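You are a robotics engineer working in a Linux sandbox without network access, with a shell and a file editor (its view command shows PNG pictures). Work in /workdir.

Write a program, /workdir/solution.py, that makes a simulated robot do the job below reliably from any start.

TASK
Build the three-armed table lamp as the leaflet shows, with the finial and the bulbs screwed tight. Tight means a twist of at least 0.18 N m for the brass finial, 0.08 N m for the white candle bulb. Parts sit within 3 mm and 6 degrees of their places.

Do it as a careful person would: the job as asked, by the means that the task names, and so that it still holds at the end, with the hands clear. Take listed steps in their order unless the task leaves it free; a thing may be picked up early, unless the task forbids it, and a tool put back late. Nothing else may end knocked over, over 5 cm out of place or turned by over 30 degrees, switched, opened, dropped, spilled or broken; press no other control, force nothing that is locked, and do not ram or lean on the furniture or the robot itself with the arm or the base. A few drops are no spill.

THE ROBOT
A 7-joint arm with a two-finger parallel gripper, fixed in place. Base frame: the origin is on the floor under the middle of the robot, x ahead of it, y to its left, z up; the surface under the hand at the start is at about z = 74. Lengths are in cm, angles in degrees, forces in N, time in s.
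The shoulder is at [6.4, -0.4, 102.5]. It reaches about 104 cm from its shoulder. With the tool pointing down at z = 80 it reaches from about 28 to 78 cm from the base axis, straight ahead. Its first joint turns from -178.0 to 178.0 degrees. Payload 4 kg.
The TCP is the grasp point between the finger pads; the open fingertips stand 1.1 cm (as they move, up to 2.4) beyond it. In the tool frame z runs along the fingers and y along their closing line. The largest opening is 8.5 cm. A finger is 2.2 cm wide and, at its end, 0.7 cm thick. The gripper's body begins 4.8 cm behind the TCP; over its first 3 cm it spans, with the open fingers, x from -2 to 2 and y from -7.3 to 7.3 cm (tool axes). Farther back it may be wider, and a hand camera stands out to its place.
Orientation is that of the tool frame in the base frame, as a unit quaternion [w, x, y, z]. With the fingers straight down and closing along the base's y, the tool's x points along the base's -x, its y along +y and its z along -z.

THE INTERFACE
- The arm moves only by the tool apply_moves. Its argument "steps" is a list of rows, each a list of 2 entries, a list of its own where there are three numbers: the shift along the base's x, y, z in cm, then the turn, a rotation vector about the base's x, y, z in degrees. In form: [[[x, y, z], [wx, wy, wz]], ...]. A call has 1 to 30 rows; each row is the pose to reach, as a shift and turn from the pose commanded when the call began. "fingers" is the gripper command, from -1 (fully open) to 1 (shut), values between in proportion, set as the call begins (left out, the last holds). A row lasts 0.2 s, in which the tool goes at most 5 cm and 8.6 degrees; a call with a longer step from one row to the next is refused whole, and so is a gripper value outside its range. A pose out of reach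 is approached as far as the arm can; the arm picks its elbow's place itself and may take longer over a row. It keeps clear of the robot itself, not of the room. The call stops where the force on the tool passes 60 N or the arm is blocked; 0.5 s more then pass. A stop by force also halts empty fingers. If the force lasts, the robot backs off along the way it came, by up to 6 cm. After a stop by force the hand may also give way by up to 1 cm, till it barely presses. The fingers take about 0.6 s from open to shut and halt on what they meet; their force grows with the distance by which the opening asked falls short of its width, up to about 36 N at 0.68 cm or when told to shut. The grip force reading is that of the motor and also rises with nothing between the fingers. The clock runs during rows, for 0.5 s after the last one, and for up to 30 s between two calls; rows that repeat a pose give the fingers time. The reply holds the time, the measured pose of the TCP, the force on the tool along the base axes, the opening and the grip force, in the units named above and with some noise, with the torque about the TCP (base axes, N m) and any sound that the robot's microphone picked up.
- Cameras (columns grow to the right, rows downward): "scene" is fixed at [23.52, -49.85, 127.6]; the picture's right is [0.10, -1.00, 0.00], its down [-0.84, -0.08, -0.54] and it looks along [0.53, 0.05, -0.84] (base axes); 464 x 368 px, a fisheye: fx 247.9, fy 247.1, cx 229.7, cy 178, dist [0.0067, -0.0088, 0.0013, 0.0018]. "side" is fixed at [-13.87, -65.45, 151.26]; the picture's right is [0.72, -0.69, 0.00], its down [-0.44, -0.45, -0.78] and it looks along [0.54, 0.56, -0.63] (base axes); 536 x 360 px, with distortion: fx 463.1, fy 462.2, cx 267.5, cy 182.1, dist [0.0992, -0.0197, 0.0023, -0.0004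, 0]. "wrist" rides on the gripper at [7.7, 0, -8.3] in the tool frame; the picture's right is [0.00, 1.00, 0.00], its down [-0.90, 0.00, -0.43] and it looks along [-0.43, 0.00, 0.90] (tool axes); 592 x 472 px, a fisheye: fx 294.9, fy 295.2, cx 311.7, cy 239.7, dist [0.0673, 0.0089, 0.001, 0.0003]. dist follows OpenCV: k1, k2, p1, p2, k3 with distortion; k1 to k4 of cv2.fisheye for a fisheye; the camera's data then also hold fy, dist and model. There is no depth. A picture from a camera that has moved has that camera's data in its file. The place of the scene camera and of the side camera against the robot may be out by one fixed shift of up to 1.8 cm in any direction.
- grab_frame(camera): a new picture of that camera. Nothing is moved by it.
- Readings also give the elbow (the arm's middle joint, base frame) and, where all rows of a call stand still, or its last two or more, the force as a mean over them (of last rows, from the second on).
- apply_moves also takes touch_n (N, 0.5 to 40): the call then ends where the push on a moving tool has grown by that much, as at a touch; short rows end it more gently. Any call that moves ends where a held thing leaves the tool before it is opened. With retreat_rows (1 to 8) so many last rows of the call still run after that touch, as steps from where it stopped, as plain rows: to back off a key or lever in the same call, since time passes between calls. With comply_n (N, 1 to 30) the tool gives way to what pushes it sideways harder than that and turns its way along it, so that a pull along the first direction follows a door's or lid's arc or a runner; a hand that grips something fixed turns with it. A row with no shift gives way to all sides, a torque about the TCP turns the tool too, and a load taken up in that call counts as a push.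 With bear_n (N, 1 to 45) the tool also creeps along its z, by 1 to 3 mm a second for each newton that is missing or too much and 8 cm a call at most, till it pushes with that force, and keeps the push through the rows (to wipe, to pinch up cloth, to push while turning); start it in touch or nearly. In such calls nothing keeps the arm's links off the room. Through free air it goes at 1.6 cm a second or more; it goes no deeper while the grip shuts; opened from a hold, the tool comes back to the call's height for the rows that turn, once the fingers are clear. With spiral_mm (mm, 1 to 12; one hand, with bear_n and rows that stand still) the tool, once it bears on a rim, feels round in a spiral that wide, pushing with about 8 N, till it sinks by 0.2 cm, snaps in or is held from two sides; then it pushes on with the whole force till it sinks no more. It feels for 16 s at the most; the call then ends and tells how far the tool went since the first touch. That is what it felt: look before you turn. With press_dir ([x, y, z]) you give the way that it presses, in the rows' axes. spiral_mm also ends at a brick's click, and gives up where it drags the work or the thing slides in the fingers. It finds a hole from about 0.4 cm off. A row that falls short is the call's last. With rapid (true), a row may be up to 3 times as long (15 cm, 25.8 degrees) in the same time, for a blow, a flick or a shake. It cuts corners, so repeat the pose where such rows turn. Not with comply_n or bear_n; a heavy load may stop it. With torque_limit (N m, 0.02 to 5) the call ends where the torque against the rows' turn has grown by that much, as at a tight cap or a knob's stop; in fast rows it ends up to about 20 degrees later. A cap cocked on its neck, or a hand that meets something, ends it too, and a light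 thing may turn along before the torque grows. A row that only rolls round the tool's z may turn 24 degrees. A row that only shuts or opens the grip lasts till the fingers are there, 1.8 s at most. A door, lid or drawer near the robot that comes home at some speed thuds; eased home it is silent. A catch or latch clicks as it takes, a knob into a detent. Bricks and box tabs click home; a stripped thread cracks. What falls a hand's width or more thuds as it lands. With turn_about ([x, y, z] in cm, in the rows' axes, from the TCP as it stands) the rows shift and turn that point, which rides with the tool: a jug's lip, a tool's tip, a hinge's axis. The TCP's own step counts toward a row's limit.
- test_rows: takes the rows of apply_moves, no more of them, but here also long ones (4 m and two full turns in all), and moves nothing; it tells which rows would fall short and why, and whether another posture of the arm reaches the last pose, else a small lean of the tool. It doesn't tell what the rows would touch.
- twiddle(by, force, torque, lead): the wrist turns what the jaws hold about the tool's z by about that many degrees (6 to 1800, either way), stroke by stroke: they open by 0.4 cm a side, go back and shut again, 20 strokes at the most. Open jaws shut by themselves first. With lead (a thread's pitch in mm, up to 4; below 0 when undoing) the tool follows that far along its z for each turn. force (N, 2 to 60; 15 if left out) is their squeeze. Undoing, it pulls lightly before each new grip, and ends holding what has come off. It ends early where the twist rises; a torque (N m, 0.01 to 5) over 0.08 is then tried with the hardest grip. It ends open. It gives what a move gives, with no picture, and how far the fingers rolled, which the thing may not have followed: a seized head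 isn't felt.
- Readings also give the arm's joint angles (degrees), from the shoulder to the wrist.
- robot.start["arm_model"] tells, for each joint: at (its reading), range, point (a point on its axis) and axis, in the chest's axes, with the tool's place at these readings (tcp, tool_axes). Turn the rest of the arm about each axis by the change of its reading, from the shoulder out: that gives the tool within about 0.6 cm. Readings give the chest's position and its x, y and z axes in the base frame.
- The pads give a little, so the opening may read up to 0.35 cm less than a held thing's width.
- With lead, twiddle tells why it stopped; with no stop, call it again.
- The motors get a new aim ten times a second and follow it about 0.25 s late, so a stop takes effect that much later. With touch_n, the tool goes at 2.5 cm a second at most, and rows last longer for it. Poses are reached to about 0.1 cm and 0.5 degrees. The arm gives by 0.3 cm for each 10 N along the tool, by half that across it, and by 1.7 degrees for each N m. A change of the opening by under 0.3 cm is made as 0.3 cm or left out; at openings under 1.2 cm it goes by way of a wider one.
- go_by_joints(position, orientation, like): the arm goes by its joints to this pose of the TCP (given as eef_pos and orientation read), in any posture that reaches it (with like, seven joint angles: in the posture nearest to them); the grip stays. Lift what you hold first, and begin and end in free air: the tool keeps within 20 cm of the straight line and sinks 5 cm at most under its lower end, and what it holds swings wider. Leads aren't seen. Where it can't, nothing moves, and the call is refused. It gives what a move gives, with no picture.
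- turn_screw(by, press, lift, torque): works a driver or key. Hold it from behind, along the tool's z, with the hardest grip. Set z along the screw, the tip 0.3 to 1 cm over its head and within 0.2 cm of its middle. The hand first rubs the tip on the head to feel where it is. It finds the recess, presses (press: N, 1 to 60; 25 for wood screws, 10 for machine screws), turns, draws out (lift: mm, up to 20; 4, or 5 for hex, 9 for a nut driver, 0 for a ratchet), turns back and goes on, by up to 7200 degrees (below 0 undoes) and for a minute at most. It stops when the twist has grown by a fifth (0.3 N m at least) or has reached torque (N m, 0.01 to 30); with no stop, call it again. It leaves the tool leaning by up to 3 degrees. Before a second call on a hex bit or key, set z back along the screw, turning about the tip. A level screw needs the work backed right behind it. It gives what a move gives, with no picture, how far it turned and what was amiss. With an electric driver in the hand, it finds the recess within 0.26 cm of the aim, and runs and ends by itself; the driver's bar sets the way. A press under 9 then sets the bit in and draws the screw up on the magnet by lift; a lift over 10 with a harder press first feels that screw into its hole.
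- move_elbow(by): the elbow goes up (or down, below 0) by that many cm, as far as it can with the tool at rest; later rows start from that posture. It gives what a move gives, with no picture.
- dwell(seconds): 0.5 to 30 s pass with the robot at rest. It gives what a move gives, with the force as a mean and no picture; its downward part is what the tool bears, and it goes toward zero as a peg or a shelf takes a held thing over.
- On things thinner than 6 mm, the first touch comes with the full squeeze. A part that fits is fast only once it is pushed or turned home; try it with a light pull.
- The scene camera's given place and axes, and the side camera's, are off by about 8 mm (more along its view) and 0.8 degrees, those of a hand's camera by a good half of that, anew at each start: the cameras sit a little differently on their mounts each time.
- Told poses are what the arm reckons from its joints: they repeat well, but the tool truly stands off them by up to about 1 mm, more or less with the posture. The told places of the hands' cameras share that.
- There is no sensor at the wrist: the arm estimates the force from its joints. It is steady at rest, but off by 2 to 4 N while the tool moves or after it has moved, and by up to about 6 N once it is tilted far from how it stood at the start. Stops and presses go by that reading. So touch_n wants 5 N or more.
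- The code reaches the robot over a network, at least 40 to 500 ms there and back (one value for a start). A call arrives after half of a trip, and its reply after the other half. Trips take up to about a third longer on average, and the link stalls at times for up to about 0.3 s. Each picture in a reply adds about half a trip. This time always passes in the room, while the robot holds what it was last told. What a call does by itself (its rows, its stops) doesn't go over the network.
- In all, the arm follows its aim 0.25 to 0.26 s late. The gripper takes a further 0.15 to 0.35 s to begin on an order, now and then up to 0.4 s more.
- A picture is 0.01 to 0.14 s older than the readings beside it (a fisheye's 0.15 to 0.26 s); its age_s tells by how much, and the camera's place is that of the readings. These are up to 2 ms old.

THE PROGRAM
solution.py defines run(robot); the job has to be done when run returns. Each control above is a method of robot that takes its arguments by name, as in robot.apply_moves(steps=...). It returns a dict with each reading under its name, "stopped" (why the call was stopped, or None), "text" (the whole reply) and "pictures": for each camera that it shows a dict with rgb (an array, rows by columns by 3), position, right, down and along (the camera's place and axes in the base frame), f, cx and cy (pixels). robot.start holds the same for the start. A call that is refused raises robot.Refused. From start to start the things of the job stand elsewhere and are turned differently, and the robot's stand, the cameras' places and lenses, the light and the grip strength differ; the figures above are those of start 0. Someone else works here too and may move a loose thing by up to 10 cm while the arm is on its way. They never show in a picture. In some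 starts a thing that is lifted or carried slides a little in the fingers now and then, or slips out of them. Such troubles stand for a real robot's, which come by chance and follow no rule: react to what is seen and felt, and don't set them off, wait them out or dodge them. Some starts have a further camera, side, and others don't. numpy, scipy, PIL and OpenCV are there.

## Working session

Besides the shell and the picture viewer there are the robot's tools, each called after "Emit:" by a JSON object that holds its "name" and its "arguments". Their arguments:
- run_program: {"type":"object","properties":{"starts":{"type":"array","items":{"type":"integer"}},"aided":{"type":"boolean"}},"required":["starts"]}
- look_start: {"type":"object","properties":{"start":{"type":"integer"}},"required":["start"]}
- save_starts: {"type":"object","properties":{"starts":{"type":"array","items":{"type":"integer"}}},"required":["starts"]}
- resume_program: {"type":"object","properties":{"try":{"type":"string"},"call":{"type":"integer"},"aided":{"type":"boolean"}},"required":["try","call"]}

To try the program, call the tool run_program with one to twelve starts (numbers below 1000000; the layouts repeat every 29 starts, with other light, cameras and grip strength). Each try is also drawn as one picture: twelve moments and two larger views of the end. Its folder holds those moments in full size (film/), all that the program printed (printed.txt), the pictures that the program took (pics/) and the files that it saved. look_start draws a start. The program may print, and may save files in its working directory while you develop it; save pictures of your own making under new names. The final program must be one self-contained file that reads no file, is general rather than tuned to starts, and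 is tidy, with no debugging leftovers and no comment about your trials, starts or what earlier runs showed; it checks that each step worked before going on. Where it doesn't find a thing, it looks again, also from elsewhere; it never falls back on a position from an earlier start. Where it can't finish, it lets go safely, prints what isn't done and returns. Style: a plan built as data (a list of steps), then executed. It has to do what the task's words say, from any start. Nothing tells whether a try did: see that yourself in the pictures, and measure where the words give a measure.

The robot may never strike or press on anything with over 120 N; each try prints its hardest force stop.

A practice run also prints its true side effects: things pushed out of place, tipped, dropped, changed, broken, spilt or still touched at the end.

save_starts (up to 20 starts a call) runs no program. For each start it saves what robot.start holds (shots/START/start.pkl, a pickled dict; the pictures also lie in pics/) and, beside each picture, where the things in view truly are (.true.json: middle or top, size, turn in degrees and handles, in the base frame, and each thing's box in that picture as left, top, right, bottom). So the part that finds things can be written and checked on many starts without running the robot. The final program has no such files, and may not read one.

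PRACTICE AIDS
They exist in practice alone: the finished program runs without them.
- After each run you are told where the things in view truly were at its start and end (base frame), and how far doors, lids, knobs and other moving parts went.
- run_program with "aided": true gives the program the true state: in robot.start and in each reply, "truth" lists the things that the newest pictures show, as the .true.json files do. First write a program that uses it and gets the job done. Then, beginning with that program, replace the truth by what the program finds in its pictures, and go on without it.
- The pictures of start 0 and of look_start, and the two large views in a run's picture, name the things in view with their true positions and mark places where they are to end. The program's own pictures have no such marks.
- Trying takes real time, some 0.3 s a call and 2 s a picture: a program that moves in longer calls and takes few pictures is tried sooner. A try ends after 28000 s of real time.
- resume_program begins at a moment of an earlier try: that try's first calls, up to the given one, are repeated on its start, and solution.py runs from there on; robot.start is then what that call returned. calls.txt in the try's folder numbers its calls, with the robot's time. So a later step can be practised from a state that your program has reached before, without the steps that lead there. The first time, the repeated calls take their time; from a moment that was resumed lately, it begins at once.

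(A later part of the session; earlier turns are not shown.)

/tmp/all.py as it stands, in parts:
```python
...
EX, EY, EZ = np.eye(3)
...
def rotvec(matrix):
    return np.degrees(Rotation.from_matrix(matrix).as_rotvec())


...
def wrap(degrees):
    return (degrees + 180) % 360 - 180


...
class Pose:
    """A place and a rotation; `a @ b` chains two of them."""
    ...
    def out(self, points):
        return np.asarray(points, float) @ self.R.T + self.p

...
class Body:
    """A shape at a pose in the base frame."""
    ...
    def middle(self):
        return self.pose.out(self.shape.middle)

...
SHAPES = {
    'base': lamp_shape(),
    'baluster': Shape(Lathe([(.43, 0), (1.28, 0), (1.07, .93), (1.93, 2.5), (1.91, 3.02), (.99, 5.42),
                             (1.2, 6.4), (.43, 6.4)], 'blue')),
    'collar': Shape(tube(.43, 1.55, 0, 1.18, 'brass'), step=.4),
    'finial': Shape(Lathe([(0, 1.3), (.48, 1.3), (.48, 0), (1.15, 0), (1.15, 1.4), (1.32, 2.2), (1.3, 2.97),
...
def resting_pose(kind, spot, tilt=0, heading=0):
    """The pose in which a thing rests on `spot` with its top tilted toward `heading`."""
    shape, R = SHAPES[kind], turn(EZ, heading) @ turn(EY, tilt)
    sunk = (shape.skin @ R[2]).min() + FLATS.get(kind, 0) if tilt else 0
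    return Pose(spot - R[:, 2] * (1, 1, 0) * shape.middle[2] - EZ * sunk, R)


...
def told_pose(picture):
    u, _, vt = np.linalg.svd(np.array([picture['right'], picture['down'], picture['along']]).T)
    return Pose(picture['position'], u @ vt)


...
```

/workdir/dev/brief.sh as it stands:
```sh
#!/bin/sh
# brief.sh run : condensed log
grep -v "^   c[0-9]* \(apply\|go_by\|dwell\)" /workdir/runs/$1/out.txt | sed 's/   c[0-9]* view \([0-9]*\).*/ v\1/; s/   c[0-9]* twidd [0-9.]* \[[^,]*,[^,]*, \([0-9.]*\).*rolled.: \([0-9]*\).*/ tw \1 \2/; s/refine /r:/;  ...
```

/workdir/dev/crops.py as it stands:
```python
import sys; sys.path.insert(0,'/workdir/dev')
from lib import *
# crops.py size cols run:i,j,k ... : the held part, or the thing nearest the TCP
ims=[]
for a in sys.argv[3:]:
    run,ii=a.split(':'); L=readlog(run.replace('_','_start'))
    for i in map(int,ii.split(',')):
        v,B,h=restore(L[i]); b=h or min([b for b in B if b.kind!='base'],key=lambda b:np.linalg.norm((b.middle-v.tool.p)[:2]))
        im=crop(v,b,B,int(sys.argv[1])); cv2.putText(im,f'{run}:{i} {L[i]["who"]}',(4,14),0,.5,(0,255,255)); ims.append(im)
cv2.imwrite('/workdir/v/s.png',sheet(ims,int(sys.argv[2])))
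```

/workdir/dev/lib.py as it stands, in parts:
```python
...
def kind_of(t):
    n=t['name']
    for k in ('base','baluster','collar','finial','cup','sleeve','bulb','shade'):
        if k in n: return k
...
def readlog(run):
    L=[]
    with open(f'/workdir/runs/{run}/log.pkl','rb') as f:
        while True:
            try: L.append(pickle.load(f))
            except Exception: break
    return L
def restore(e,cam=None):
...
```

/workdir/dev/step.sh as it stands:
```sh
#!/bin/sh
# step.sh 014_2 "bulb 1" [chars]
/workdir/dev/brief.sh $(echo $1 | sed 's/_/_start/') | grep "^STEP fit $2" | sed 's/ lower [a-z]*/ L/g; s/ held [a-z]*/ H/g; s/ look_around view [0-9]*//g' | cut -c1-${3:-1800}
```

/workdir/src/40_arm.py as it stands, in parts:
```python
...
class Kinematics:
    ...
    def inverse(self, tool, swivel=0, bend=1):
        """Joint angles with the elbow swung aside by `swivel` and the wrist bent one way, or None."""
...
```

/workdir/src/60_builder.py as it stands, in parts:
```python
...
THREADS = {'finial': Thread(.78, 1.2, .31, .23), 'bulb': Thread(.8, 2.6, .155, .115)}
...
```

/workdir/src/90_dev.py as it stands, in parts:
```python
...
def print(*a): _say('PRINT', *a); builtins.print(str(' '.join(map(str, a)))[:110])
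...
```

```bash
cd /workdir && python3 - <<'E'
import glob,re
for f in sorted(glob.glob('/workdir/runs/025_start*/out.txt')):
    row=[]
    for blk in open(f).read().split('STEP '):
        for b2 in blk.split('screw_tight view')[1:]:
            r=[x[1:4] for x in re.findall(r"      twist (\S+)",b2)]
            if r: row.append(blk[4:9]+':'+' '.join(r))
    print(f.split('/')[-2][-2:],' | '.join(row))
E
sed -n '/STEP fit the finial/,/STEP fit cup 1/p' runs/025_start21/out.txt | grep -A12 -m1 "STOP the twist" | cut -c1-150; sed -n '/STEP fit the finial/,/STEP fit cup 1/p' runs/025_start21/out.txt | grep -A1 "twidd" | cut -c1-200 | grep -v "^--"
```

```text
13 the f:.29 .31
15 the f:.28 .27 .26 .25 .24 .27 .20 .23 .24 .26 .23 .24 .28 .27 .23 | bulb :.12 .13 .15 | bulb :.17 | bulb :.12 .15 .3
16 the f:.22 .24 .24 .27 .21 .24 .26 .22 .24 .25 .24 .26 .22 .22 .19 | bulb :.12 .31 | bulb :.14 .15 .15
18 the f:.22 .31 | bulb :.15 | bulb :.13 .15 .15 | bulb :.14 .15
19 the f:.24 .27 .24 .22 .29 .23 .17 .24 .21 .30 .12 .23 .26 .21 .29 | bulb :.15 .20 | bulb :.13 .10 .15 | bulb :.13 .15
21 the f:.16 .18 .20 .21 .18 .17 .17 .21 .18 .22 .19 .18 .2 .17 .17 | the f:.17 .19 .2 .18 .18 .19 .19 .13 .18 .18 .2 .19 .18 .2 .18 | the f:.15 .19 .21 .18 .16 .21 .18 .2 .19 .20 .18 .15 .18 .19 .20 | the f:.2 .20 .19 .16 .21 .20 .22 .16 .19 .18 .20 .17 .18 .16 .18 | the f:.17 .22 .22 .19 .19 .20 .20 .17 .19 .19 .21 .20 .19 .21 .24 | bulb :.13 .13 .15 | bulb :.14 .13 .15 | bulb :.15
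22 the f:.31 .31 | bulb :.12 .18 | bulb :.11 .15 .15 | bulb :.13 .13 .15
23 
24 the f:.35 | bulb :.12 .18 | bulb :.14 .15 | bulb :.13 .14 .15
25 
27 
28 the f:.3 .3 .31 .33
   c289 twidd 784.8 [65.45, -5.91, 90.56]  F [-2.0, 0.0, -1.1] w 4.08 j [-6, 46, 0, 64, -1, 71, 0] STOP the twist at the wrist rose to the torque aske
   c290 apply 786.4 [65.45, -5.91, 90.57] [0.0, 0.0, 0.0, 0.0, 0.0, 0.0] F [-1.8, 0.3, -1.1] w 2.72 j [-6, 46, 0, 64, -1, 71, 0]  
   c291 apply 791.2 [65.47, -5.91, 90.56] [0.0, 0.0, 0.0, 0.0, 0.03, -4.55] F [-1.9, -0.8, -1.7] w 2.72 j [-6, 46, 1, 64, -1, 71, -4]  
   c292 apply 793.0 [65.46, -5.91, 90.56] [0.0, 0.0, 0.0, -0.0, -0.01, 1.4] F [-2.0, -0.7, -2.0] w 2.72 j [-6, 46, 1, 64, -1, 71, -3]  
      twist 0.165
   c293 apply 796.5 [65.47, -5.92, 90.56] [0.0, 0.0, 0.0, 0.0, 0.04, -4.55] F [-0.5, -0.4, -1.3] w 2.76 j [-5, 46, 2, 64, -2, 71, -6]  
   c294 apply 798.3 [65.46, -5.91, 90.55] [0.0, 0.0, 0.0, -0.0, -0.01, 1.4] F [-0.2, 0.1, -1.0] w 2.76 j [-5, 46, 2, 64, -2, 71, -6]  
      twist 0.185
   c295 apply 801.8 [65.47, -5.92, 90.55] [0.0, 0.0, 0.0, 0.0, 0.04, -4.55] F [-0.9, -1.1, -1.2] w 2.76 j [-5, 46, 3, 64, -2, 71, -9]  
   c296 apply 803.6 [65.48, -5.92, 90.55] [0.0, 0.0, 0.0, -0.0, -0.01, 1.4] F [-1.0, -0.9, -1.2] w 2.76 j [-5, 46, 3, 64, -2, 71, -9]  
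      twist 0.205
   c297 apply 807.1 [65.48, -5.92, 90.54] [0.0, 0.0, 0.0, 0.01, 0.03, -4.55] F [-1.1, -1.6, -0.7] w 2.76 j [-4, 46, 4, 64, -3, 71, -12]  
   c298 apply 808.9 [65.48, -5.92, 90.54] [0.0, 0.0, 0.0, -0.0, -0.01, 1.4] F [-1.1, -0.5, -0.8] w 2.76 j [-4, 46, 3, 64, -3, 71, -12]  
   c287 twidd 674.1 [65.46, -5.93, 90.95]  F [0.3, -1.5, -1.0] w 4.12 j [13, 50, 42, 64, -32, 78, -150]  {'fingers rolled': 1030.0, 'strokes': 6}
   c288 twidd 747.0 [65.55, -5.96, 90.55]  F [-1.0, -1.2, -1.1] w 4.08 j [12, 50, 41, 65, -32, 76, -160]  {'fingers rolled': 910.0, 'strokes': 6}
   c289 twidd 784.8 [65.45, -5.91, 90.56]  F [-2.0, 0.0, -1.1] w 4.08 j [-6, 46, 0, 64, -1, 71, 0] STOP the twist at the wrist rose to the torque asked for {'fingers rolled': 219.0, 'strokes': 4}
   c290 apply 786.4 [65.45, -5.91, 90.57] [0.0, 0.0, 0.0, 0.0, 0.0, 0.0] F [-1.8, 0.3, -1.1] w 2.72 j [-6, 46, 0, 64, -1, 71, 0]  
   c364 twidd 966.5 [65.45, -5.86, 91.37]  F [-1.3, -0.4, -1.2] w 4.2 j [-6, 45, -1, 63, 1, 71, 108] STOP the twist at the wrist rose to the torque asked for {'fingers rolled': 2.0, 'strokes': 2}
   c365 apply 968.1 [65.45, -5.86, 91.38] [0.0, 0.0, 0.0, 0.0, 0.0, 0.0] F [-1.2, -0.7, -0.9] w 2.8 j [-6, 45, -1, 63, 1, 71, 108]  
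   c440 twidd 1192.1 [65.44, -5.94, 91.34]  F [-1.1, 0.8, -1.5] w 4.12 j [-5, 45, 3, 63, -2, 72, 59] STOP the twist at the wrist rose to the torque asked for {'fingers rolled': 23.0, 'strokes': 2}
   c441 apply 1197.0 [65.44, -5.94, 91.34] [0.0, 0.0, 0.0, 0.0, 0.0, 0.0] F [-1.5, 0.9, -1.1] w 2.72 j [-5, 45, 3, 63, -2, 72, 59]  
   c516 twidd 1493.9 [65.44, -5.92, 91.35]  F [-0.9, 0.7, -1.9] w 4.16 j [-20, 49, -33, 62, 25, 75, 154] STOP the twist at the wrist rose to the torque asked for {'fingers rolled': 1.0, 'strokes': 2}
   c517 apply 1495.5 [65.44, -5.92, 91.36] [0.0, 0.0, 0.0, 0.0, 0.0, 0.0] F [-0.8, 0.9, -2.0] w 2.76 j [-20, 49, -33, 62, 25, 75, 154]  
   c591 twidd 1678.1 [65.47, -5.91, 91.32]  F [-1.3, -1.2, -2.3] w 4.16 j [-6, 45, -1, 63, 1, 72, 48] STOP the twist at the wrist rose to the torque asked for {'fingers rolled': 1.0, 'strokes': 2}
   c592 apply 1679.7 [65.47, -5.91, 91.33] [0.0, 0.0, 0.0, 0.0, 0.0, 0.0] F [-1.5, -1.2, -2.3] w 2.76 j [-6, 45, -1, 63, 1, 72, 48]  
```

```bash
cd /workdir && cat > dev/turns.py <<'E'
import sys; sys.path.insert(0,'/workdir/dev')
from lib import *
for f in sorted(sum([glob.glob(f'/workdir/runs/{r}_start*') for r in sys.argv[1:]],[])):
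    L=readlog(f.split('/')[-1]); S=collections.defaultdict(list)
    for i,e in enumerate(L):
        if e['who'] in('screw_tight',) and e['truth']:
            tool=told_pose(e['picture'])@Pose(*e['told']).inverse()
            base=[t for t in e['truth'] if kind_of(t)=='base']; P=[t for t in e['truth'] if kind_of(t) in THREADS and np.linalg.norm(t['centre'][:2]-tool.p[:2])<1.5]
            if base and P: S[len(e['mounted'])].append(P[0]['yaw']-base[0]['yaw'])
    if S: print(f[-11:],[[int(wrap(v[0]-x)) for x in v[1::2]] for v in S.values()])
E
timeout 500 python3 dev/turns.py 014 015 025; grep -h "grasp_force" runs/025_start21/printed.txt | head -2
```

```text
/014_start1 [[11], [-8], [-9], [-6]]
014_start12 [[24], [0], [-8], [-7]]
014_start17 [[-6], [-9], [-8]]
/014_start2 [[6], [-5], [-6], [-5]]
014_start20 [[6], [-7], [-9], [-8]]
/014_start3 [[18], [-9], [-7], [-8]]
/014_start4 [[8], [-8], [-9], [-7]]
/014_start5 [[4], [-7], [-8], [-7]]
/014_start7 [[7], [-7], [-8], [-7]]
/014_start9 [[20], [-9], [-8], [-1]]
/015_start0 [[2], [-5], [-8], [-9]]
015_start11 [[6], [-5], [-6], [-6]]
015_start14 [[9], [-4], [-3], [-5]]
/015_start6 [[10], [-8], [-8], [-8]]
/015_start8 [[7], [-8], [-7], [-8]]
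025_start13 [[12]]
025_start15 [[12], [-1], [-4], [-1]]
025_start16 [[14], [0], [-1]]
025_start18 [[7], [-1], [0], [1]]
025_start19 [[5], [-2], [0], [0]]
025_start21 [[10, 11, 12], [-1], [0], [-6]]
025_start22 [[10], [-1], [-1], [0]]
025_start24 [[10], [-4], [0], [0]]
025_start28 [[14]]
```

```bash
cd /workdir && dev/step.sh 025_16 "bulb 3" 5200; python3 - <<'E'
import sys; sys.path.insert(0,'/workdir/dev')
from lib import *
L=readlog('025_start16'); last=None
for i,e in enumerate(L):
    if len(e['mounted'])==11:
        c=[(t['centre'],t['tilt']) for t in e['truth'] or [] if kind_of(t)=='bulb' and abs(t['centre'][2]-87)>.15]
        if c and c!=last and not e['held']: print(i,e['who'],c,end='; '); last=c
E
```

```text
STEP fit bulb 3 c607 1591.9 2310 142 pick bulb [80.89 -38.08 75.68] [.32 -.94 -.12] cost 2.1 lean 30 v123 r:bulb [-.1 -.07 .] [.87 86.] v124 r:bulb [-.01 . .] [.84 95.] v125 grasp [.59 . 1.36] [-45.67 .31 34.6] set_down view 126 v126 H [.59 . 1.36] [-45.67 .31 34.6] .51  L -.56 v127 r:bulb [-. -. .] [.86 87.] pick bulb [48.68 -29.29 75.68] [-.97 -.22 -.12] cost 4.3 lean 50 v128 r:bulb [-.11 -.09 .] [.9 78.] v129 r:bulb [-.01 . .] [.83 98.] v130 grasp [3.16 -. 4.37] [-41.89 .05 -39.09] deliver view 131MESS drop fit bulb 3 (5.051764848680142, 31.45251250178694)PRINT fit bulb 3: the bulb has slipped out of the fingers found [('bulb', [77.0, 14.4, 75.7], 97)] pick bulb [76.96 14.37 75.68] [-.69 -.71 -.12] cost 5.0 lean 40 v141 r:bulb [-.04 -.22 .] [.57 80.] v142 r:bulb [. -.02 .] [.54 98.] v143 grasp [3.61 .02 3.78] [-47.93 -.27 -31.39] deliver view 144 v144 H [3.62 .25 3.75] [-48.63 -1.97 -30.24] .5 UNSURE r:base [.02 -.24 .07] [.68 698.] set_down view 145 v145 H [3.62 .25 3.75] [-48.63 -1.97 -30.24] .36 UNSURE L -.15 v146 r:bulb [.01 -. .] [.58 80.] pick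 bulb [48.94 -28.99 75.68] [-.96 .24 -.12] cost 5.5 lean 40 v147 r:bulb [-.04 -.01 .] [.39 104.] v148 r:bulb [. .01 .] [.39 130.] v149 grasp [-3.63 .01 3.83] [47.94 -.16 -31.37] deliver view 150 v150 H [-3.63 .01 3.83] [47.94 -.16 -31.37] .18  r:base [-.15 .2 -.01] [.79 484.] v151 H [-3.63 .01 3.83] [47.94 -.16 -31.37] .25  r:base [-.01 -.04 -.01] [.74 550.] L -.69 set_down view 152 v152 H [-3.63 .01 3.83] [47.94 -.16 -31.37] .32 UNSURE L .06 v153 r:bulb [-.04 -. .] [.4 102.] pick bulb [49.05 -29.12 75.68] [-.96 -.25 -.12] cost 4.8 lean 40 v154 r:bulb [.01 -.03 .] [.41 104.] v155 r:bulb [-.02 .03 .] [.37 132.]PRINT fit bulb 3: the bulb is not where it should be found [] pick bulb [49.08 -29.01 75.68] [-.96 -.25 -.12] cost 6.2 lean 20 v166 r:bulb [-.05 -.14 .] [.57 82.] v167 r:bulb [-. -.01 .] [.49 106.] v168 grasp [4.46 -.01 2.32] [-55.83 .12 -12.89] deliver view 169 v169 H [4.46 -.01 2.32] [-55.83 .12 -12.89] .2  r:base [-.12 -.12 -.09] [.58 507.] v170 H [4.46 -.01 2.32] [-55.83 .12 -12.89] .25  r:base [.12 .07 -.1] [.58 673.] v171 H [4.46 -.01 2.32] [-55.83 .12 -12.89] .23  r:base [.06 -.04 -.12] [.6 677.] L -.35 v172 r:base [.01 -.01 -.12] [.55 552.]PRINT fit bulb 3: the bulb is not on its seat found [('bulb', [64.5, -19.0, 75.7], 97)] pick bulb [64.49 -18.98 75.68] [.01 -.99 -.12] cost 5.4 lean 30 v183 r:bulb [-.01 -.12 .] [.42 92.] v184 r:bulb [-.05 -.1 .] [.35 109.]PRINT fit bulb 3: the bulb is not where it should be found [] pick bulb [64.52 -18.78 75.52] [-.07 -.98 .17] cost 6.0 lean 50 v195 r:bulb [.04 -.19 .] [.57 80.] v196 r:bulb [.01 -.02 .] [.49 100.] v197 grasp [2.06 -.01 5.28] [-28.66 .08 -49.62] deliver view 198 v198 H [2.06 -.01 5.28] [-28.66 .08 -49.62] .32  r:base [.03 -.15 .03] [.74 855.] v199 H [2.06 -.01 5.28] [-28.66 .08 -49.62] .35  r:base [-. -.02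 .03] [.66 1011.] L -.66 set_down view 200 v200 H [2.06 -.01 5.28] [-28.66 .08 -49.62] .3 UNSURE L -.69 v201 r:bulb [.01 .02 .] [.53 73.] pick bulb [49.44 -28.5 75.68] [-.33 .94 -.12] cost 5.0 lean 40 v202 r:bulb [.11 .06 .] [.37 104.]PRINT fit bulb 3: the bulb is not where it should be found [] pick bulb [49.63 -28.44 75.68] [-.31 .94 -.12] cost 7.2 lean 50 v213 r:bulb [-.18 -.1 .] [.55 78.] v214 r:bulb [. -. .] [.46 98.] v215 grasp [3.14 -.01 4.43] [-41.62 .09 -39.37] deliver view 216 v216 H [3.14 -.01 4.43] [-41.62 .09 -39.37] .38  r:base [-. -.04 -.] [.68 845.] v217 H [3.14 -.01 4.43] [-41.62 .09 -39.37] .42  r:base [.02 -.06 -.07] [.66 1040.] v218 H [3.14 -.01 4.43] [-41.62 .09 -39.37] .41  r:base [.05 -.03 -.08] [.66 1030.] L -.68 set_down view 219 v219 H [3.14 -.01 4.43] [-41.62 .09 -39.37] .17 UNSURE L .08 v220 r:bulb [.02 -.01 .] [.56 78.] pick bulb [49.04 -28.98 75.68] [-.96 .25 -.12] cost 7.8 lean 10 v221 r:bulb [-.01 .06 .] [.54 88.] v222 r:bulb [-.03 .01 .] [.44 113.] v223 grasp [4.66 .02 1.32] [-57.22 -.29 -2.95] deliver view 224 v224 H [4.66 .02 1.32] [-57.22 -.29 -2.95] .21  r:base [.02 -.1 .11] [.46 306.] v225 H [4.66 .02 1.32] [-57.22 -.29 -2.95] .26  r:base [.04 -.13 .04] [.55 613.] v226 H [4.66 .02 1.32] [-57.22 -.29 -2.95] .25  r:base [. -.01 .05] [.54 602.] L -.61 set_down view 227 v227 H [4.66 .02 1.32] [-57.22 -.29 -2.95] .31 UNSURE L .01 v228 r:bulb [. -. .] [.53 86.] pick bulb [48.94 -29.02 75.68] [-.7 .71 -.12] cost 6.6 lean 30 v229 r:bulb [-.01 .06 .] [.4 104.] v230 r:bulb [-.01 -.05 .] [.4 134.] v231 grasp [-4.15 -.01 3.11] [52.75 .06 -22.37] deliver view 232 v232 H [-4.15 -.01 3.11] [52.75 .06 -22.37] .52  r:base [.04 .06 .01] [.78 424.] v233 H [-4.15 -.01 3.11] [52.75 .06 -22.37] .5  r:base [-.02 -.02 .01] [.7 500.] L -.68 set_down view 234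 v234 H [-4.15 -.01 3.11] [52.75 .06 -22.37] .51 UNSURE L .06 v235 r:bulb [-.04 .02 .] [.45 100.] pick bulb [48.95 -28.85 75.68] [-.67 -.73 -.12] cost 7.3 lean 40 v236 r:bulb [.01 -.06 .] [.38 104.] v237 r:bulb [.02 -. .] [.34 132.]PRINT fit bulb 3: the bulb is not where it should be found [] pick bulb [49. -28.82 75.68] [-.68 -.72 -.12] cost 7.9 lean 40 v248 r:bulb [-.01 -.15 .] [.59 80.] v249 r:bulb [.01 -. .] [.55 98.] v250 grasp [3.76 -. 3.81] [-47.9 .02 -31.44] deliver view 251 v251 H [3.76 -. 3.81] [-47.9 .02 -31.44] 
123 pick [([80.7, -38.2, 75.6], 97)]; 125 pick [([80.8, -38.2, 75.6], 97)]; 127 set_down [([48.6, -29.3, 75.6], 97)]; 131 look_around [([75.8, 13.0, 75.5], 78)]; 143 pick [([75.9, 12.9, 75.6], 78)]; 146 set_down [([47.4, -28.6, 75.5], 78)]; 149 pick [([47.4, -28.7, 75.5], 78)]; 153 set_down [([47.5, -29.5, 75.5], 78)]; 172 deliver [([64.3, -20.4, 75.8], 108)]; 201 set_down [([49.0, -27.1, 75.5], 78)]; 215 pick [([48.9, -27.2, 75.5], 78)]; 220 set_down [([47.5, -28.6, 75.5], 78)]; 228 set_down [([47.8, -28.0, 75.5], 78)]; 235 set_down [([47.8, -30.0, 75.5], 78)]; 250 pick [([47.9, -30.0, 75.5], 78)]; 255 set_down [([47.9, -28.0, 75.5], 78)]; 262 deliver [([62.2, -14.3, 75.8], 108)]; 
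```

```bash
cd /workdir && cat > /tmp/a.py <<'E'
import sys; sys.path.insert(0,'/workdir/dev')
from lib import *
S=collections.defaultdict(lambda:collections.defaultdict(set))
for f in sorted(glob.glob('/workdir/runs/01[45]_start*')+glob.glob('/workdir/runs/025_start*')):
    for e in readlog(f.split('/')[-1]):
        if e['who']=='look_around' or e['who']=='set_down' and not e['held']:
            for t in e['truth'] or []:
                if t['centre'][2]<80.3 and t['tilt']>0: S[kind_of(t)][t['tilt'],t['centre'][2]].add(f[14:17]+f[23:])
for k in S:
    print(k)
    for (t,z),v in sorted(S[k].items()): print('   ',t,z,'model %.2f'%Body(k,resting_pose(k,EZ*74,t)).middle[2],len(v),sorted(v)[:3])
for k in ('baluster','finial','cup','shade','bulb'):
    a=SHAPES[k].solids[0].a; a=np.vstack([a,[0,a[:,1].min()],[0,a[:,1].max()]]); h=a[ConvexHull(a).vertices]; d=np.roll(h,-1,0)-h
    print(k,[(round(90-np.degrees(np.arctan2(x,z))),round(float(np.hypot(x,z)),1)) for x,z in d if z>0])
E
timeout 550 python3 /tmp/a.py
```

```text
finial
    82 75.4 model 75.43 3 ['0147', '02516', '02521']
    84 75.4 model 75.36 28 ['0141', '01412', '01417']
    90 75.4 model 75.31 1 ['0149']
bulb
    78 75.5 model 75.53 1 ['02516']
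    86 75.6 model 75.54 1 ['01417']
    97 75.6 model 75.68 28 ['0141', '01412', '01417']
    99 75.6 model 75.69 2 ['0144', '02516']
    108 75.8 model 75.89 1 ['02516']
baluster
    90 75.8 model 75.92 6 ['0150', '01510', '01511']
    180 77.2 model 77.20 1 ['0156']
collar
    13 75.7 model 74.92 1 ['02525']
    90 75.5 model 75.54 6 ['0150', '01510', '01511']
shade
    90 76.8 model 76.93 1 ['0158']
    90 76.9 model 76.93 6 ['0150', '01510', '01511']
cup
    21 75.4 model 75.22 1 ['02513']
sleeve
    90 75.3 model 75.34 7 ['02515', '02518', '02519']
    180 75.9 model 75.94 1 ['02518']
baluster [(75, 2.6), (92, 0.5), (102, 3.5)]
finial [(86, 2.2), (91, 0.8), (125, 0.9), (140, 0.9)]
cup [(21, 1.4), (86, 1.0)]
shade [(90, 5.3), (83, 4.5)]
bulb [(53, 0.4), (75, 3.9), (85, 1.0), (103, 1.6), (115, 1.5), (130, 0.9)]
```

```bash
cd /workdir && grep "PRINT\|MESS\|found \[(.cup" runs/025_start13/out.txt | cut -c1-160; tail -3 runs/025_start13/out.txt | cut -c1-150; cat runs/025_start13/printed.txt | tail -3; dev/step.sh 025_21 "bulb 1" 1700; dev/step.sh 025_24 "bulb 2" 1100;  dev/step.sh 025_24 "bulb 3" 1100; dev/step.sh 025_19 "the finial" 600; dev/step.sh 025_18 "the finial" 2000
```

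```text
MESS drop fit cup 1 (6.963994009556066, 251.5589336370165)
PRINT fit cup 1: the cup has slipped out of the fingers
MESS drop fit cup 2 (3.4356986843284454, 233.59780985316462)
PRINT fit cup 2: the cup has slipped out of the fingers
  found [('cup', [48.5, -19.1, 74.7], 0)]
PRINT fit cup 3: no cup was found
   c453 go_by 1332.3 [60.59, 31.41, 105.98]  F [-0.1, 1.2, 0.2] w 8.53 j [30, 51, 0, 25, 0, 104, 90]  
   c456 go_by 1337.2 [68.85, 5.38, 105.97]  F [-0.7, 1.9, -0.6] w 8.53 j [5, 51, 1, 24, -1, 105, 91]  
   c459 go_by 1342.4 [65.18, -21.55, 105.94]  F [-1.0, 0.4, -2.0] w 8.53 j [-20, 51, 0, 25, 0, 105, 90]  
fit cup 1: the cup has slipped out of the fingers
fit cup 2: the cup has slipped out of the fingers
fit cup 3: no cup was found
STEP fit bulb 1 c867 2267.2 2886 165 pick bulb [42.52 -38.65 75.68] [.48 .87 -.12] cost 4.2 lean 40 v172 r:bulb [.03 .01 .] [.77 104.] v173 r:bulb [. .01 .] [.82 130.] v174 grasp [-3.72 -.02 3.76] [47.97 .18 -31.33] deliver view 175 v175 H [-3.72 -.02 3.76] [47.97 .18 -31.33] .26  r:base [-.05 .02 -.] [.73 437.] v176 H [-3.65 -.27 3.76] [47.67 3.95 -31.54] .88 UNSURE r:base [.01 . -.01] [.66 524.] set_down view 177 v177 H [-3.65 -.27 3.76] [47.67 3.95 -31.54] .25 UNSURE L -.05 v178 r:bulb [-.01 -. .] [.79 104.] pick bulb [48.81 -29.16 75.68] [-.25 .96 -.12] cost 4.1 lean 50 v179 r:bulb [-.06 .01 .] [.87 78.] v180 r:bulb [-.03 -. .] [.85 98.] v181 grasp [3.11 . 4.41] [-41.71 -.05 -39.28] deliver view 182 v182 H [3.01 .32 4.95] [-40.15 -3.98 -40.68] .58 UNSURE r:base [.04 .04 -.03] [.69 996.] set_down view 183 v183 H [3.01 .32 4.95] [-40.15 -3.98 -40.68] .48 UNSURE L -.24 v184 r:bulb [-.01 . .] [.91 78.] pick bulb [48.85 -29. 75.68] [-.95 .28 -.12] cost 4.4 lean 40 v185 r:bulb [.01 .01 .] [.93 80.] v186 r:bulb [-.01 . .] [.88 102.]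 v187 grasp [3.67 -. 3.87] [-47.87 .03 -31.48] deliver view 188 v188 H [3.62 .29 4.04] [-48.35 -3.69 -30.52] .57 UNSURE r:base [-.05 -.01 -.03] [.67 984.] set_down view 189 v189 H [3.62 .29 4.04] [-48.35 -3.69 -30.52] .46 UNSURE L -.2 v190 r:bulb [-.01 . .] [.9 80.] pick bulb [48.98 -28.97 75.68] [-.96 -.25 -.12] cost 4.3 lean 40 v191 r:bulb [.04 .04 .] [.95 104.] v192 r:bulb [-. -.01 .] [.93 130.] v193 grasp [-3.71 -.02 3.85] [48.07 .22 -31.18] deliver view 194 v194 H [-3.71 -.02 3.85] [48.07 .22 -31.18] .35  r:base [.04 -.1 -.01] [.75 634.] v195 H [-3.71 -.02 3.85] [48.07 .22 -31.18] .41  r:base [-.01 . -.03] [.71 820.] L .12 v196 r:base [.04 .0
STEP fit bulb 2 c434 1228.0 2037 147 pick bulb [38.36 -50.35 75.68] [.39 .91 -.12] cost 4.3 lean 50 v99 r:bulb [.31 -.42 .] [.89 80.] v100 r:bulb [-.03 . -.] [.8 106.] v101 grasp [3.13 -.02 4.34] [-41.81 .2 -39.17] deliver view 102 v102 H [2.99 -.02 4.68] [-42.92 .03 -37.96] .76 UNSURE r:base [-.23 -.23 -.09] [.73 1018.] set_down view 103 v103 H [2.99 -.02 4.68] [-42.92 .03 -37.96] .47 UNSURE L -.47 v104 r:bulb [. -. -.] [.92 80.] pick bulb [60.87 8.96 75.68] [-.96 -.24 -.12] cost 4.3 lean 50 v105 r:bulb [.01 .01 -.] [.95 80.] v106 r:bulb [-.01 -.01 -.] [.86 106.] v107 grasp [3.23 -.04 4.39] [-42.06 .38 -38.91] deliver view 108 v108 H [2.97 .19 4.46] [-43.34 -2.72 -37.37] .65 UNSURE r:base [.18 -.1 -.06] [.69 1005.] set_down view 109 v109 H [2.97 .19 4.46] [-43.34 -2.72 -37.37] .53 UNSURE L -.03 v110 r:bulb [-.01 . .] [.91 78.] pick bulb [60.86 9.06 75.68] [-.5 .86 -.12] cost 4.5 lean 40 v111 r:bulb [. .03 .] [.89 106.] v112 r:bulb [.02 -. .] [.9 132.] v113 grasp [-3.67 .03 3.83] [48.02 -.28 -31.25] deliver view 114 v114 H [-3.67 .03 3.83] [48.02 -.28 -31.25] .35  r:base [.24 .51 -.]
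STEP fit bulb 3 c557 1602.1 2388 166 pick bulb [34.49 -29.22 75.68] [.5 .86 -.12] cost 4.6 lean 40 v120 r:bulb [.42 -.2 .] [.87 78.] v121 r:bulb [-.03 -.01 -.] [.81 106.] v122 grasp [3.67 -.02 3.78] [-48.09 .27 -31.15] deliver view 123 v123 H [3.39 -.08 4.3] [-48.03 .36 -31.24] .68 UNSURE r:base [.41 -.11 .08] [.67 978.] set_down view 124 v124 H [3.39 -.08 4.3] [-48.03 .36 -31.24] .3 UNSURE L -.45 v125 r:bulb [. -. .] [.9 80.] pick bulb [61.05 8.98 75.68] [-.96 -.24 -.12] cost 4.8 lean 40 v126 r:bulb [. -.01 .] [.94 78.] v127 r:bulb [. .02 -.] [.82 106.] v128 grasp [3.68 -.01 3.78] [-48.07 .06 -31.19] deliver view 129 v129 H [3.46 .37 4.16] [-47.95 -4.81 -30.98] .78 UNSURE r:base [-.29 .11 .07] [.72 1000.] set_down view 130 v130 H [3.46 .37 4.16] [-47.95 -4.81 -30.98] .53 UNSURE L -.22 v131 r:bulb [-. . .] [.95 78.] pick bulb [60.95 8.94 75.68] [-.5 .85 -.12] cost 4.4 lean 40 v132 r:bulb [.01 .01 .] [.86 106.] v133 r:bulb [.02 .04 -.] [.93 134.] v134 grasp [-3.67 -.01 3.71] [48.23 .17 -30.93] deliver view 135 v135 H [-3.67 -.01 3.71] [48.23 .17 -30.93] .48  r:base [.04 . .04] [.8 724
STEP fit the finial c155 306.7 687 85 pick finial [30.76 -6.93 75.36] [-.44 -.89 .1] cost 3.8 lean 40 v39 r:finial [.09 .1 -.] [.82 80.] v40 r:finial [-.03 -.04 .] [.66 87.] v41 grasp [-1.53 .01 3.4] [39.74 -.13 -41.27] deliver view 42 v42 H [-1.53 .01 3.4] [39.74 -.13 -41.27] .44  r:base [.07 .04 -.] [.79 210.] v43 H [-1.18 .22 2.47] [42.53 -3.4 -38.24] .78 UNSURE r:base [. -.03 -.03] [.78 266.] set_down view 44 v44 H [-1.39 .12 3.] [41.43 -1.85 -39.54] .93 UNSURE L -.05 v45 r:finial [-. -. .] [1. 33.] pick finial [60.83 39.11 76.14] [-. . 1.] cost .0 lean 0 v46 r:finial [.02 -.06 .] [.76 49.
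STEP fit the finial c130 286.2 594 62 pick finial [51.17 -20.87 75.36] [.17 -.98 .1] cost 3.4 lean 40 v35 r:finial [-.04 .14 -.] [.78 76.] v36 r:finial [-.04 .09 .] [.77 94.] v37 grasp [-1.49 -.03 3.43] [39.71 .41 -41.3] deliver view 38MESS drop fit the finial (4.008018645093944, 164.80810788979525)PRINT fit the finial: the finial has slipped out of the fingers found [('cup', [44.1, 16.1, 74.7], 0), ('finial', [48.2, 12.8, 75.4], 84)] pick cup [44.08 16.09 74.73] [. . 1.] cost .1 lean 0 v48 r:cup [-.05 .02 .] [.89 190.] v49 r:cup [.02 -.02 .] [.82 256.] v50 grasp [.01 .05 2.24] [-. .02 -57.3] set_down view 51 v51 H [.01 .05 2.24] [-. .02 -57.3] .8  L .03 v52 r:cup [. -. .] [.85 190.] pick finial [48.15 12.85 75.36] [-.76 -.64 .1] cost 1.1 lean 0 v53 r:finial [-.06 -.12 -.] [.57 85.] v54 r:finial [.04 .02 .] [.69 114.] v55 grasp [2.58 .02 1.48] [-56.99 -.35 -5.93] set_down view 56 v56 H [2.58 .02 1.48] [-56.99 -.35 -5.93] .46  L .01 v57 r:finial [.01 -.01 .] [.69 85.] pick finial [52.72 -23.51 75.36] [-.89 .45 .1] cost 3.7 lean 40 v58 r:finial [.04 .03 -.] [.7 58.] v59 r:finial [-.03 -. -.] [.62 70.] v60 grasp [1.43 -.01 3.41] [-39.83 .11 -41.19] deliver view 61 v61 H [1.43 -.01 3.41] [-39.83 .11 -41.19] .44  r:base [-. -.03 .03] [.66 351.] v62 H [1.4 .21 3.41] [-37.49 -3.8 -43.16] .86 UNSURE r:base [-.03 -. .04] [.64 476.] set_down view 63 v63 H [1.4 .21 3.41] [-37.49 -3.8 -43.16] .79 UNSURE L .14 v64 r:finial [-. -. .] [.91 75.] pick finial [53.03 -22.95 76.14] [. . 1.] cost .0 lean 0 v65 r:finial [-.07 -.01 .] [.83 56.] v66 r:finial [-.02 -.02 .] [.67 72.] v67 grasp [.02 -.02 3.76] [-.12 .32 -57.29] deliver view 68 v68 H [.02 -.02 3.76] [-.12 .32 -57.29] .55  r:base [.02 .01 .01] [.83 381.] v69 H [.02 -.02 3.76] [-.12 .32 -57.29] .24  r:base [-.01 -.03 .01] [.79 437.]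 L .15 v70 r:base [-.01 -. .01] [.85 343.] screw_tight view 71 v71 r:base [.03 -.01 .02] [.84 359.] tw 91.16 1030 tw 90.99 900 tw 90.89 219 twist .22 twist .31 v72 r:base [-.01 .01 .01] [.86 343.]
```

```bash
cd /workdir && cat > dev/calerr.py <<'E'
import sys; sys.path.insert(0,'/workdir/dev')
from lib import *
for f in sorted(sum([glob.glob(f'/workdir/runs/{r}_start*') for r in sys.argv[1:]],[])):
    L=readlog(f.split('/')[-1])
    if len(L)<12: continue
    n=next(i for i,e in enumerate(L) if e['who']!='look_around')
    v,B,h=restore(L[n]); T={tuple(t['centre']):t for e in L[:10] for t in e['truth']}.values()
    E=[min([b.middle-t['centre'] for b in B if b.kind==kind_of(t)],key=np.linalg.norm)[:2] for t in T if kind_of(t) in('cup','sleeve','shade','collar','baluster')]
    c=v.camera; d=c.told.inverse()@c.mount
    print(f[-11:],n,'mean',np.mean(E,0),'sd',np.std(E,0),'mount',c.mount.p-c.told.p,rotvec(d.R),c.focal,c.size,c.fisheye)
E
timeout 550 python3 dev/calerr.py 014 015 025; python3 dev/crops.py 370 4 025_21:174,176,182,188 025_24:101,102,123,129
```

```text
/014_start1 10 mean [-0.05 -0.03] sd [0.05 0.05] mount [-0.04 -0.5  -0.1 ] [0.06 0.42 0.34] [294.9 295.2] (472, 592) True
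014_start12 10 mean [-0.01 -0.04] sd [0.05 0.04] mount [-0.3   0.38 -0.42] [ 0.38  0.21 -0.42] [294.9 295.2] (472, 592) True
014_start17 10 mean [-0.02 -0.02] sd [0.04 0.07] mount [-0.19  0.47  0.38] [-0.15  0.1   0.1 ] [294.9 295.2] (472, 592) True
/014_start2 10 mean [-0.09  0.  ] sd [0.05 0.12] mount [-0.25  0.04  0.8 ] [ 0.31 -0.21  0.31] [294.9 295.2] (472, 592) True
014_start20 10 mean [-0.09  0.09] sd [0.05 0.05] mount [-0.25  0.15 -0.76] [-0.31 -0.21 -0.41] [294.9 295.2] (472, 592) True
/014_start3 10 mean [-0.03 -0.05] sd [0.03 0.07] mount [0.46 0.25 0.3 ] [ 0.71  0.22 -0.18] [294.9 295.2] (472, 592) True
/014_start4 10 mean [-0.02  0.09] sd [0.06 0.03] mount [ 0.34 -0.08 -0.72] [-0.25 -0.16  0.2 ] [294.9 295.2] (472, 592) True
/014_start5 10 mean [ 0.08 -0.12] sd [0.07 0.12] mount [ 0.08  0.18 -1.61] [-0.06  0.44  0.05] [294.9 295.2] (472, 592) True
/014_start7 10 mean [-0.05  0.02] sd [0.04 0.08] mount [-0.26  0.05 -0.11] [ 0.09 -0.52 -0.08] [294.9 295.2] (472, 592) True
/014_start9 10 mean [-0.03  0.01] sd [0.05 0.04] mount [-0.04  0.45  0.56] [ 0.32 -0.39  0.06] [294.9 295.2] (472, 592) True
/015_start0 10 mean [0.02 0.03] sd [0.05 0.04] mount [-0.01 -0.05 -0.57] [-0.22  0.11  0.02] [294.9 295.2] (472, 592) True
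015_start10 10 mean [-0.01 -0.02] sd [0.04 0.06] mount [-0.48  0.18  0.33] [ 0.33 -0.01 -0.17] [294.9 295.2] (472, 592) True
015_start11 10 mean [-0.04 -0.05] sd [0.04 0.06] mount [0.3  0.22 0.04] [-0.27 -0.18 -0.1 ] [294.9 295.2] (472, 592) True
015_start14 10 mean [-0.07 -0.08] sd [0.03 0.06] mount [-0.06  0.82  0.19] [ 0.06 -0.02  0.3 ] [294.9 295.2] (472, 592) True
/015_start6 10 mean [-0.    0.04] sd [0.03 0.05] mount [-0.34  0.28  0.01] [ 0.06 -0.33 -0.17] [294.9 295.2] (472, 592) True
/015_start8 10 mean [-0.01 -0.07] sd [0.05 0.06] mount [-1.37  0.41  2.13] [-0.    0.27 -0.55] [294.9 295.2] (472, 592) True
025_start13 10 mean [-0.07  0.02] sd [0.04 0.05] mount [-0.32  0.32  0.33] [-0.38  0.39  0.05] [294.9 295.2] (472, 592) True
025_start15 10 mean [-0.    0.05] sd [0.03 0.03] mount [ 0.19  0.66 -0.12] [ 0.39  0.12 -0.05] [294.9 295.2] (472, 592) True
025_start16 10 mean [0.04 0.14] sd [0.07 0.05] mount [ 0.52  0.08 -0.06] [ 0.02 -0.31 -0.05] [294.9 295.2] (472, 592) True
025_start18 10 mean [0.01 0.03] sd [0.03 0.04] mount [-0.68 -0.15  0.7 ] [ 0.05  0.15 -0.17] [294.9 295.2] (472, 592) True
025_start19 10 mean [-0.03 -0.02] sd [0.05 0.09] mount [-0.29  0.49  0.01] [ 0.11  0.27 -0.5 ] [294.9 295.2] (472, 592) True
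025_start21 10 mean [-0.    0.05] sd [0.04 0.06] mount [ 0.15  0.26 -0.07] [-0.23 -0.26  0.13] [294.9 295.2] (472, 592) True
025_start22 10 mean [-0.05  0.07] sd [0.05 0.09] mount [-0.55 -0.69  1.17] [-0.09  0.11  0.19] [294.9 295.2] (472, 592) True
025_start24 10 mean [-0.09  0.08] sd [0.05 0.1 ] mount [-0.41  0.56  0.23] [-0.31  0.36 -0.58] [294.9 295.2] (472, 592) True
025_start25 10 mean [ 0.06 -0.11] sd [0.03 0.08] mount [-0.52  0.38  0.03] [-0.17 -0.2   0.4 ] [294.9 295.2] (472, 592) True
025_start28 10 mean [0.11 0.01] sd [0.03 0.04] mount [ 0.25  0.13 -1.04] [ 0.24 -0.05 -0.13] [294.9 295.2] (472, 592) True
```

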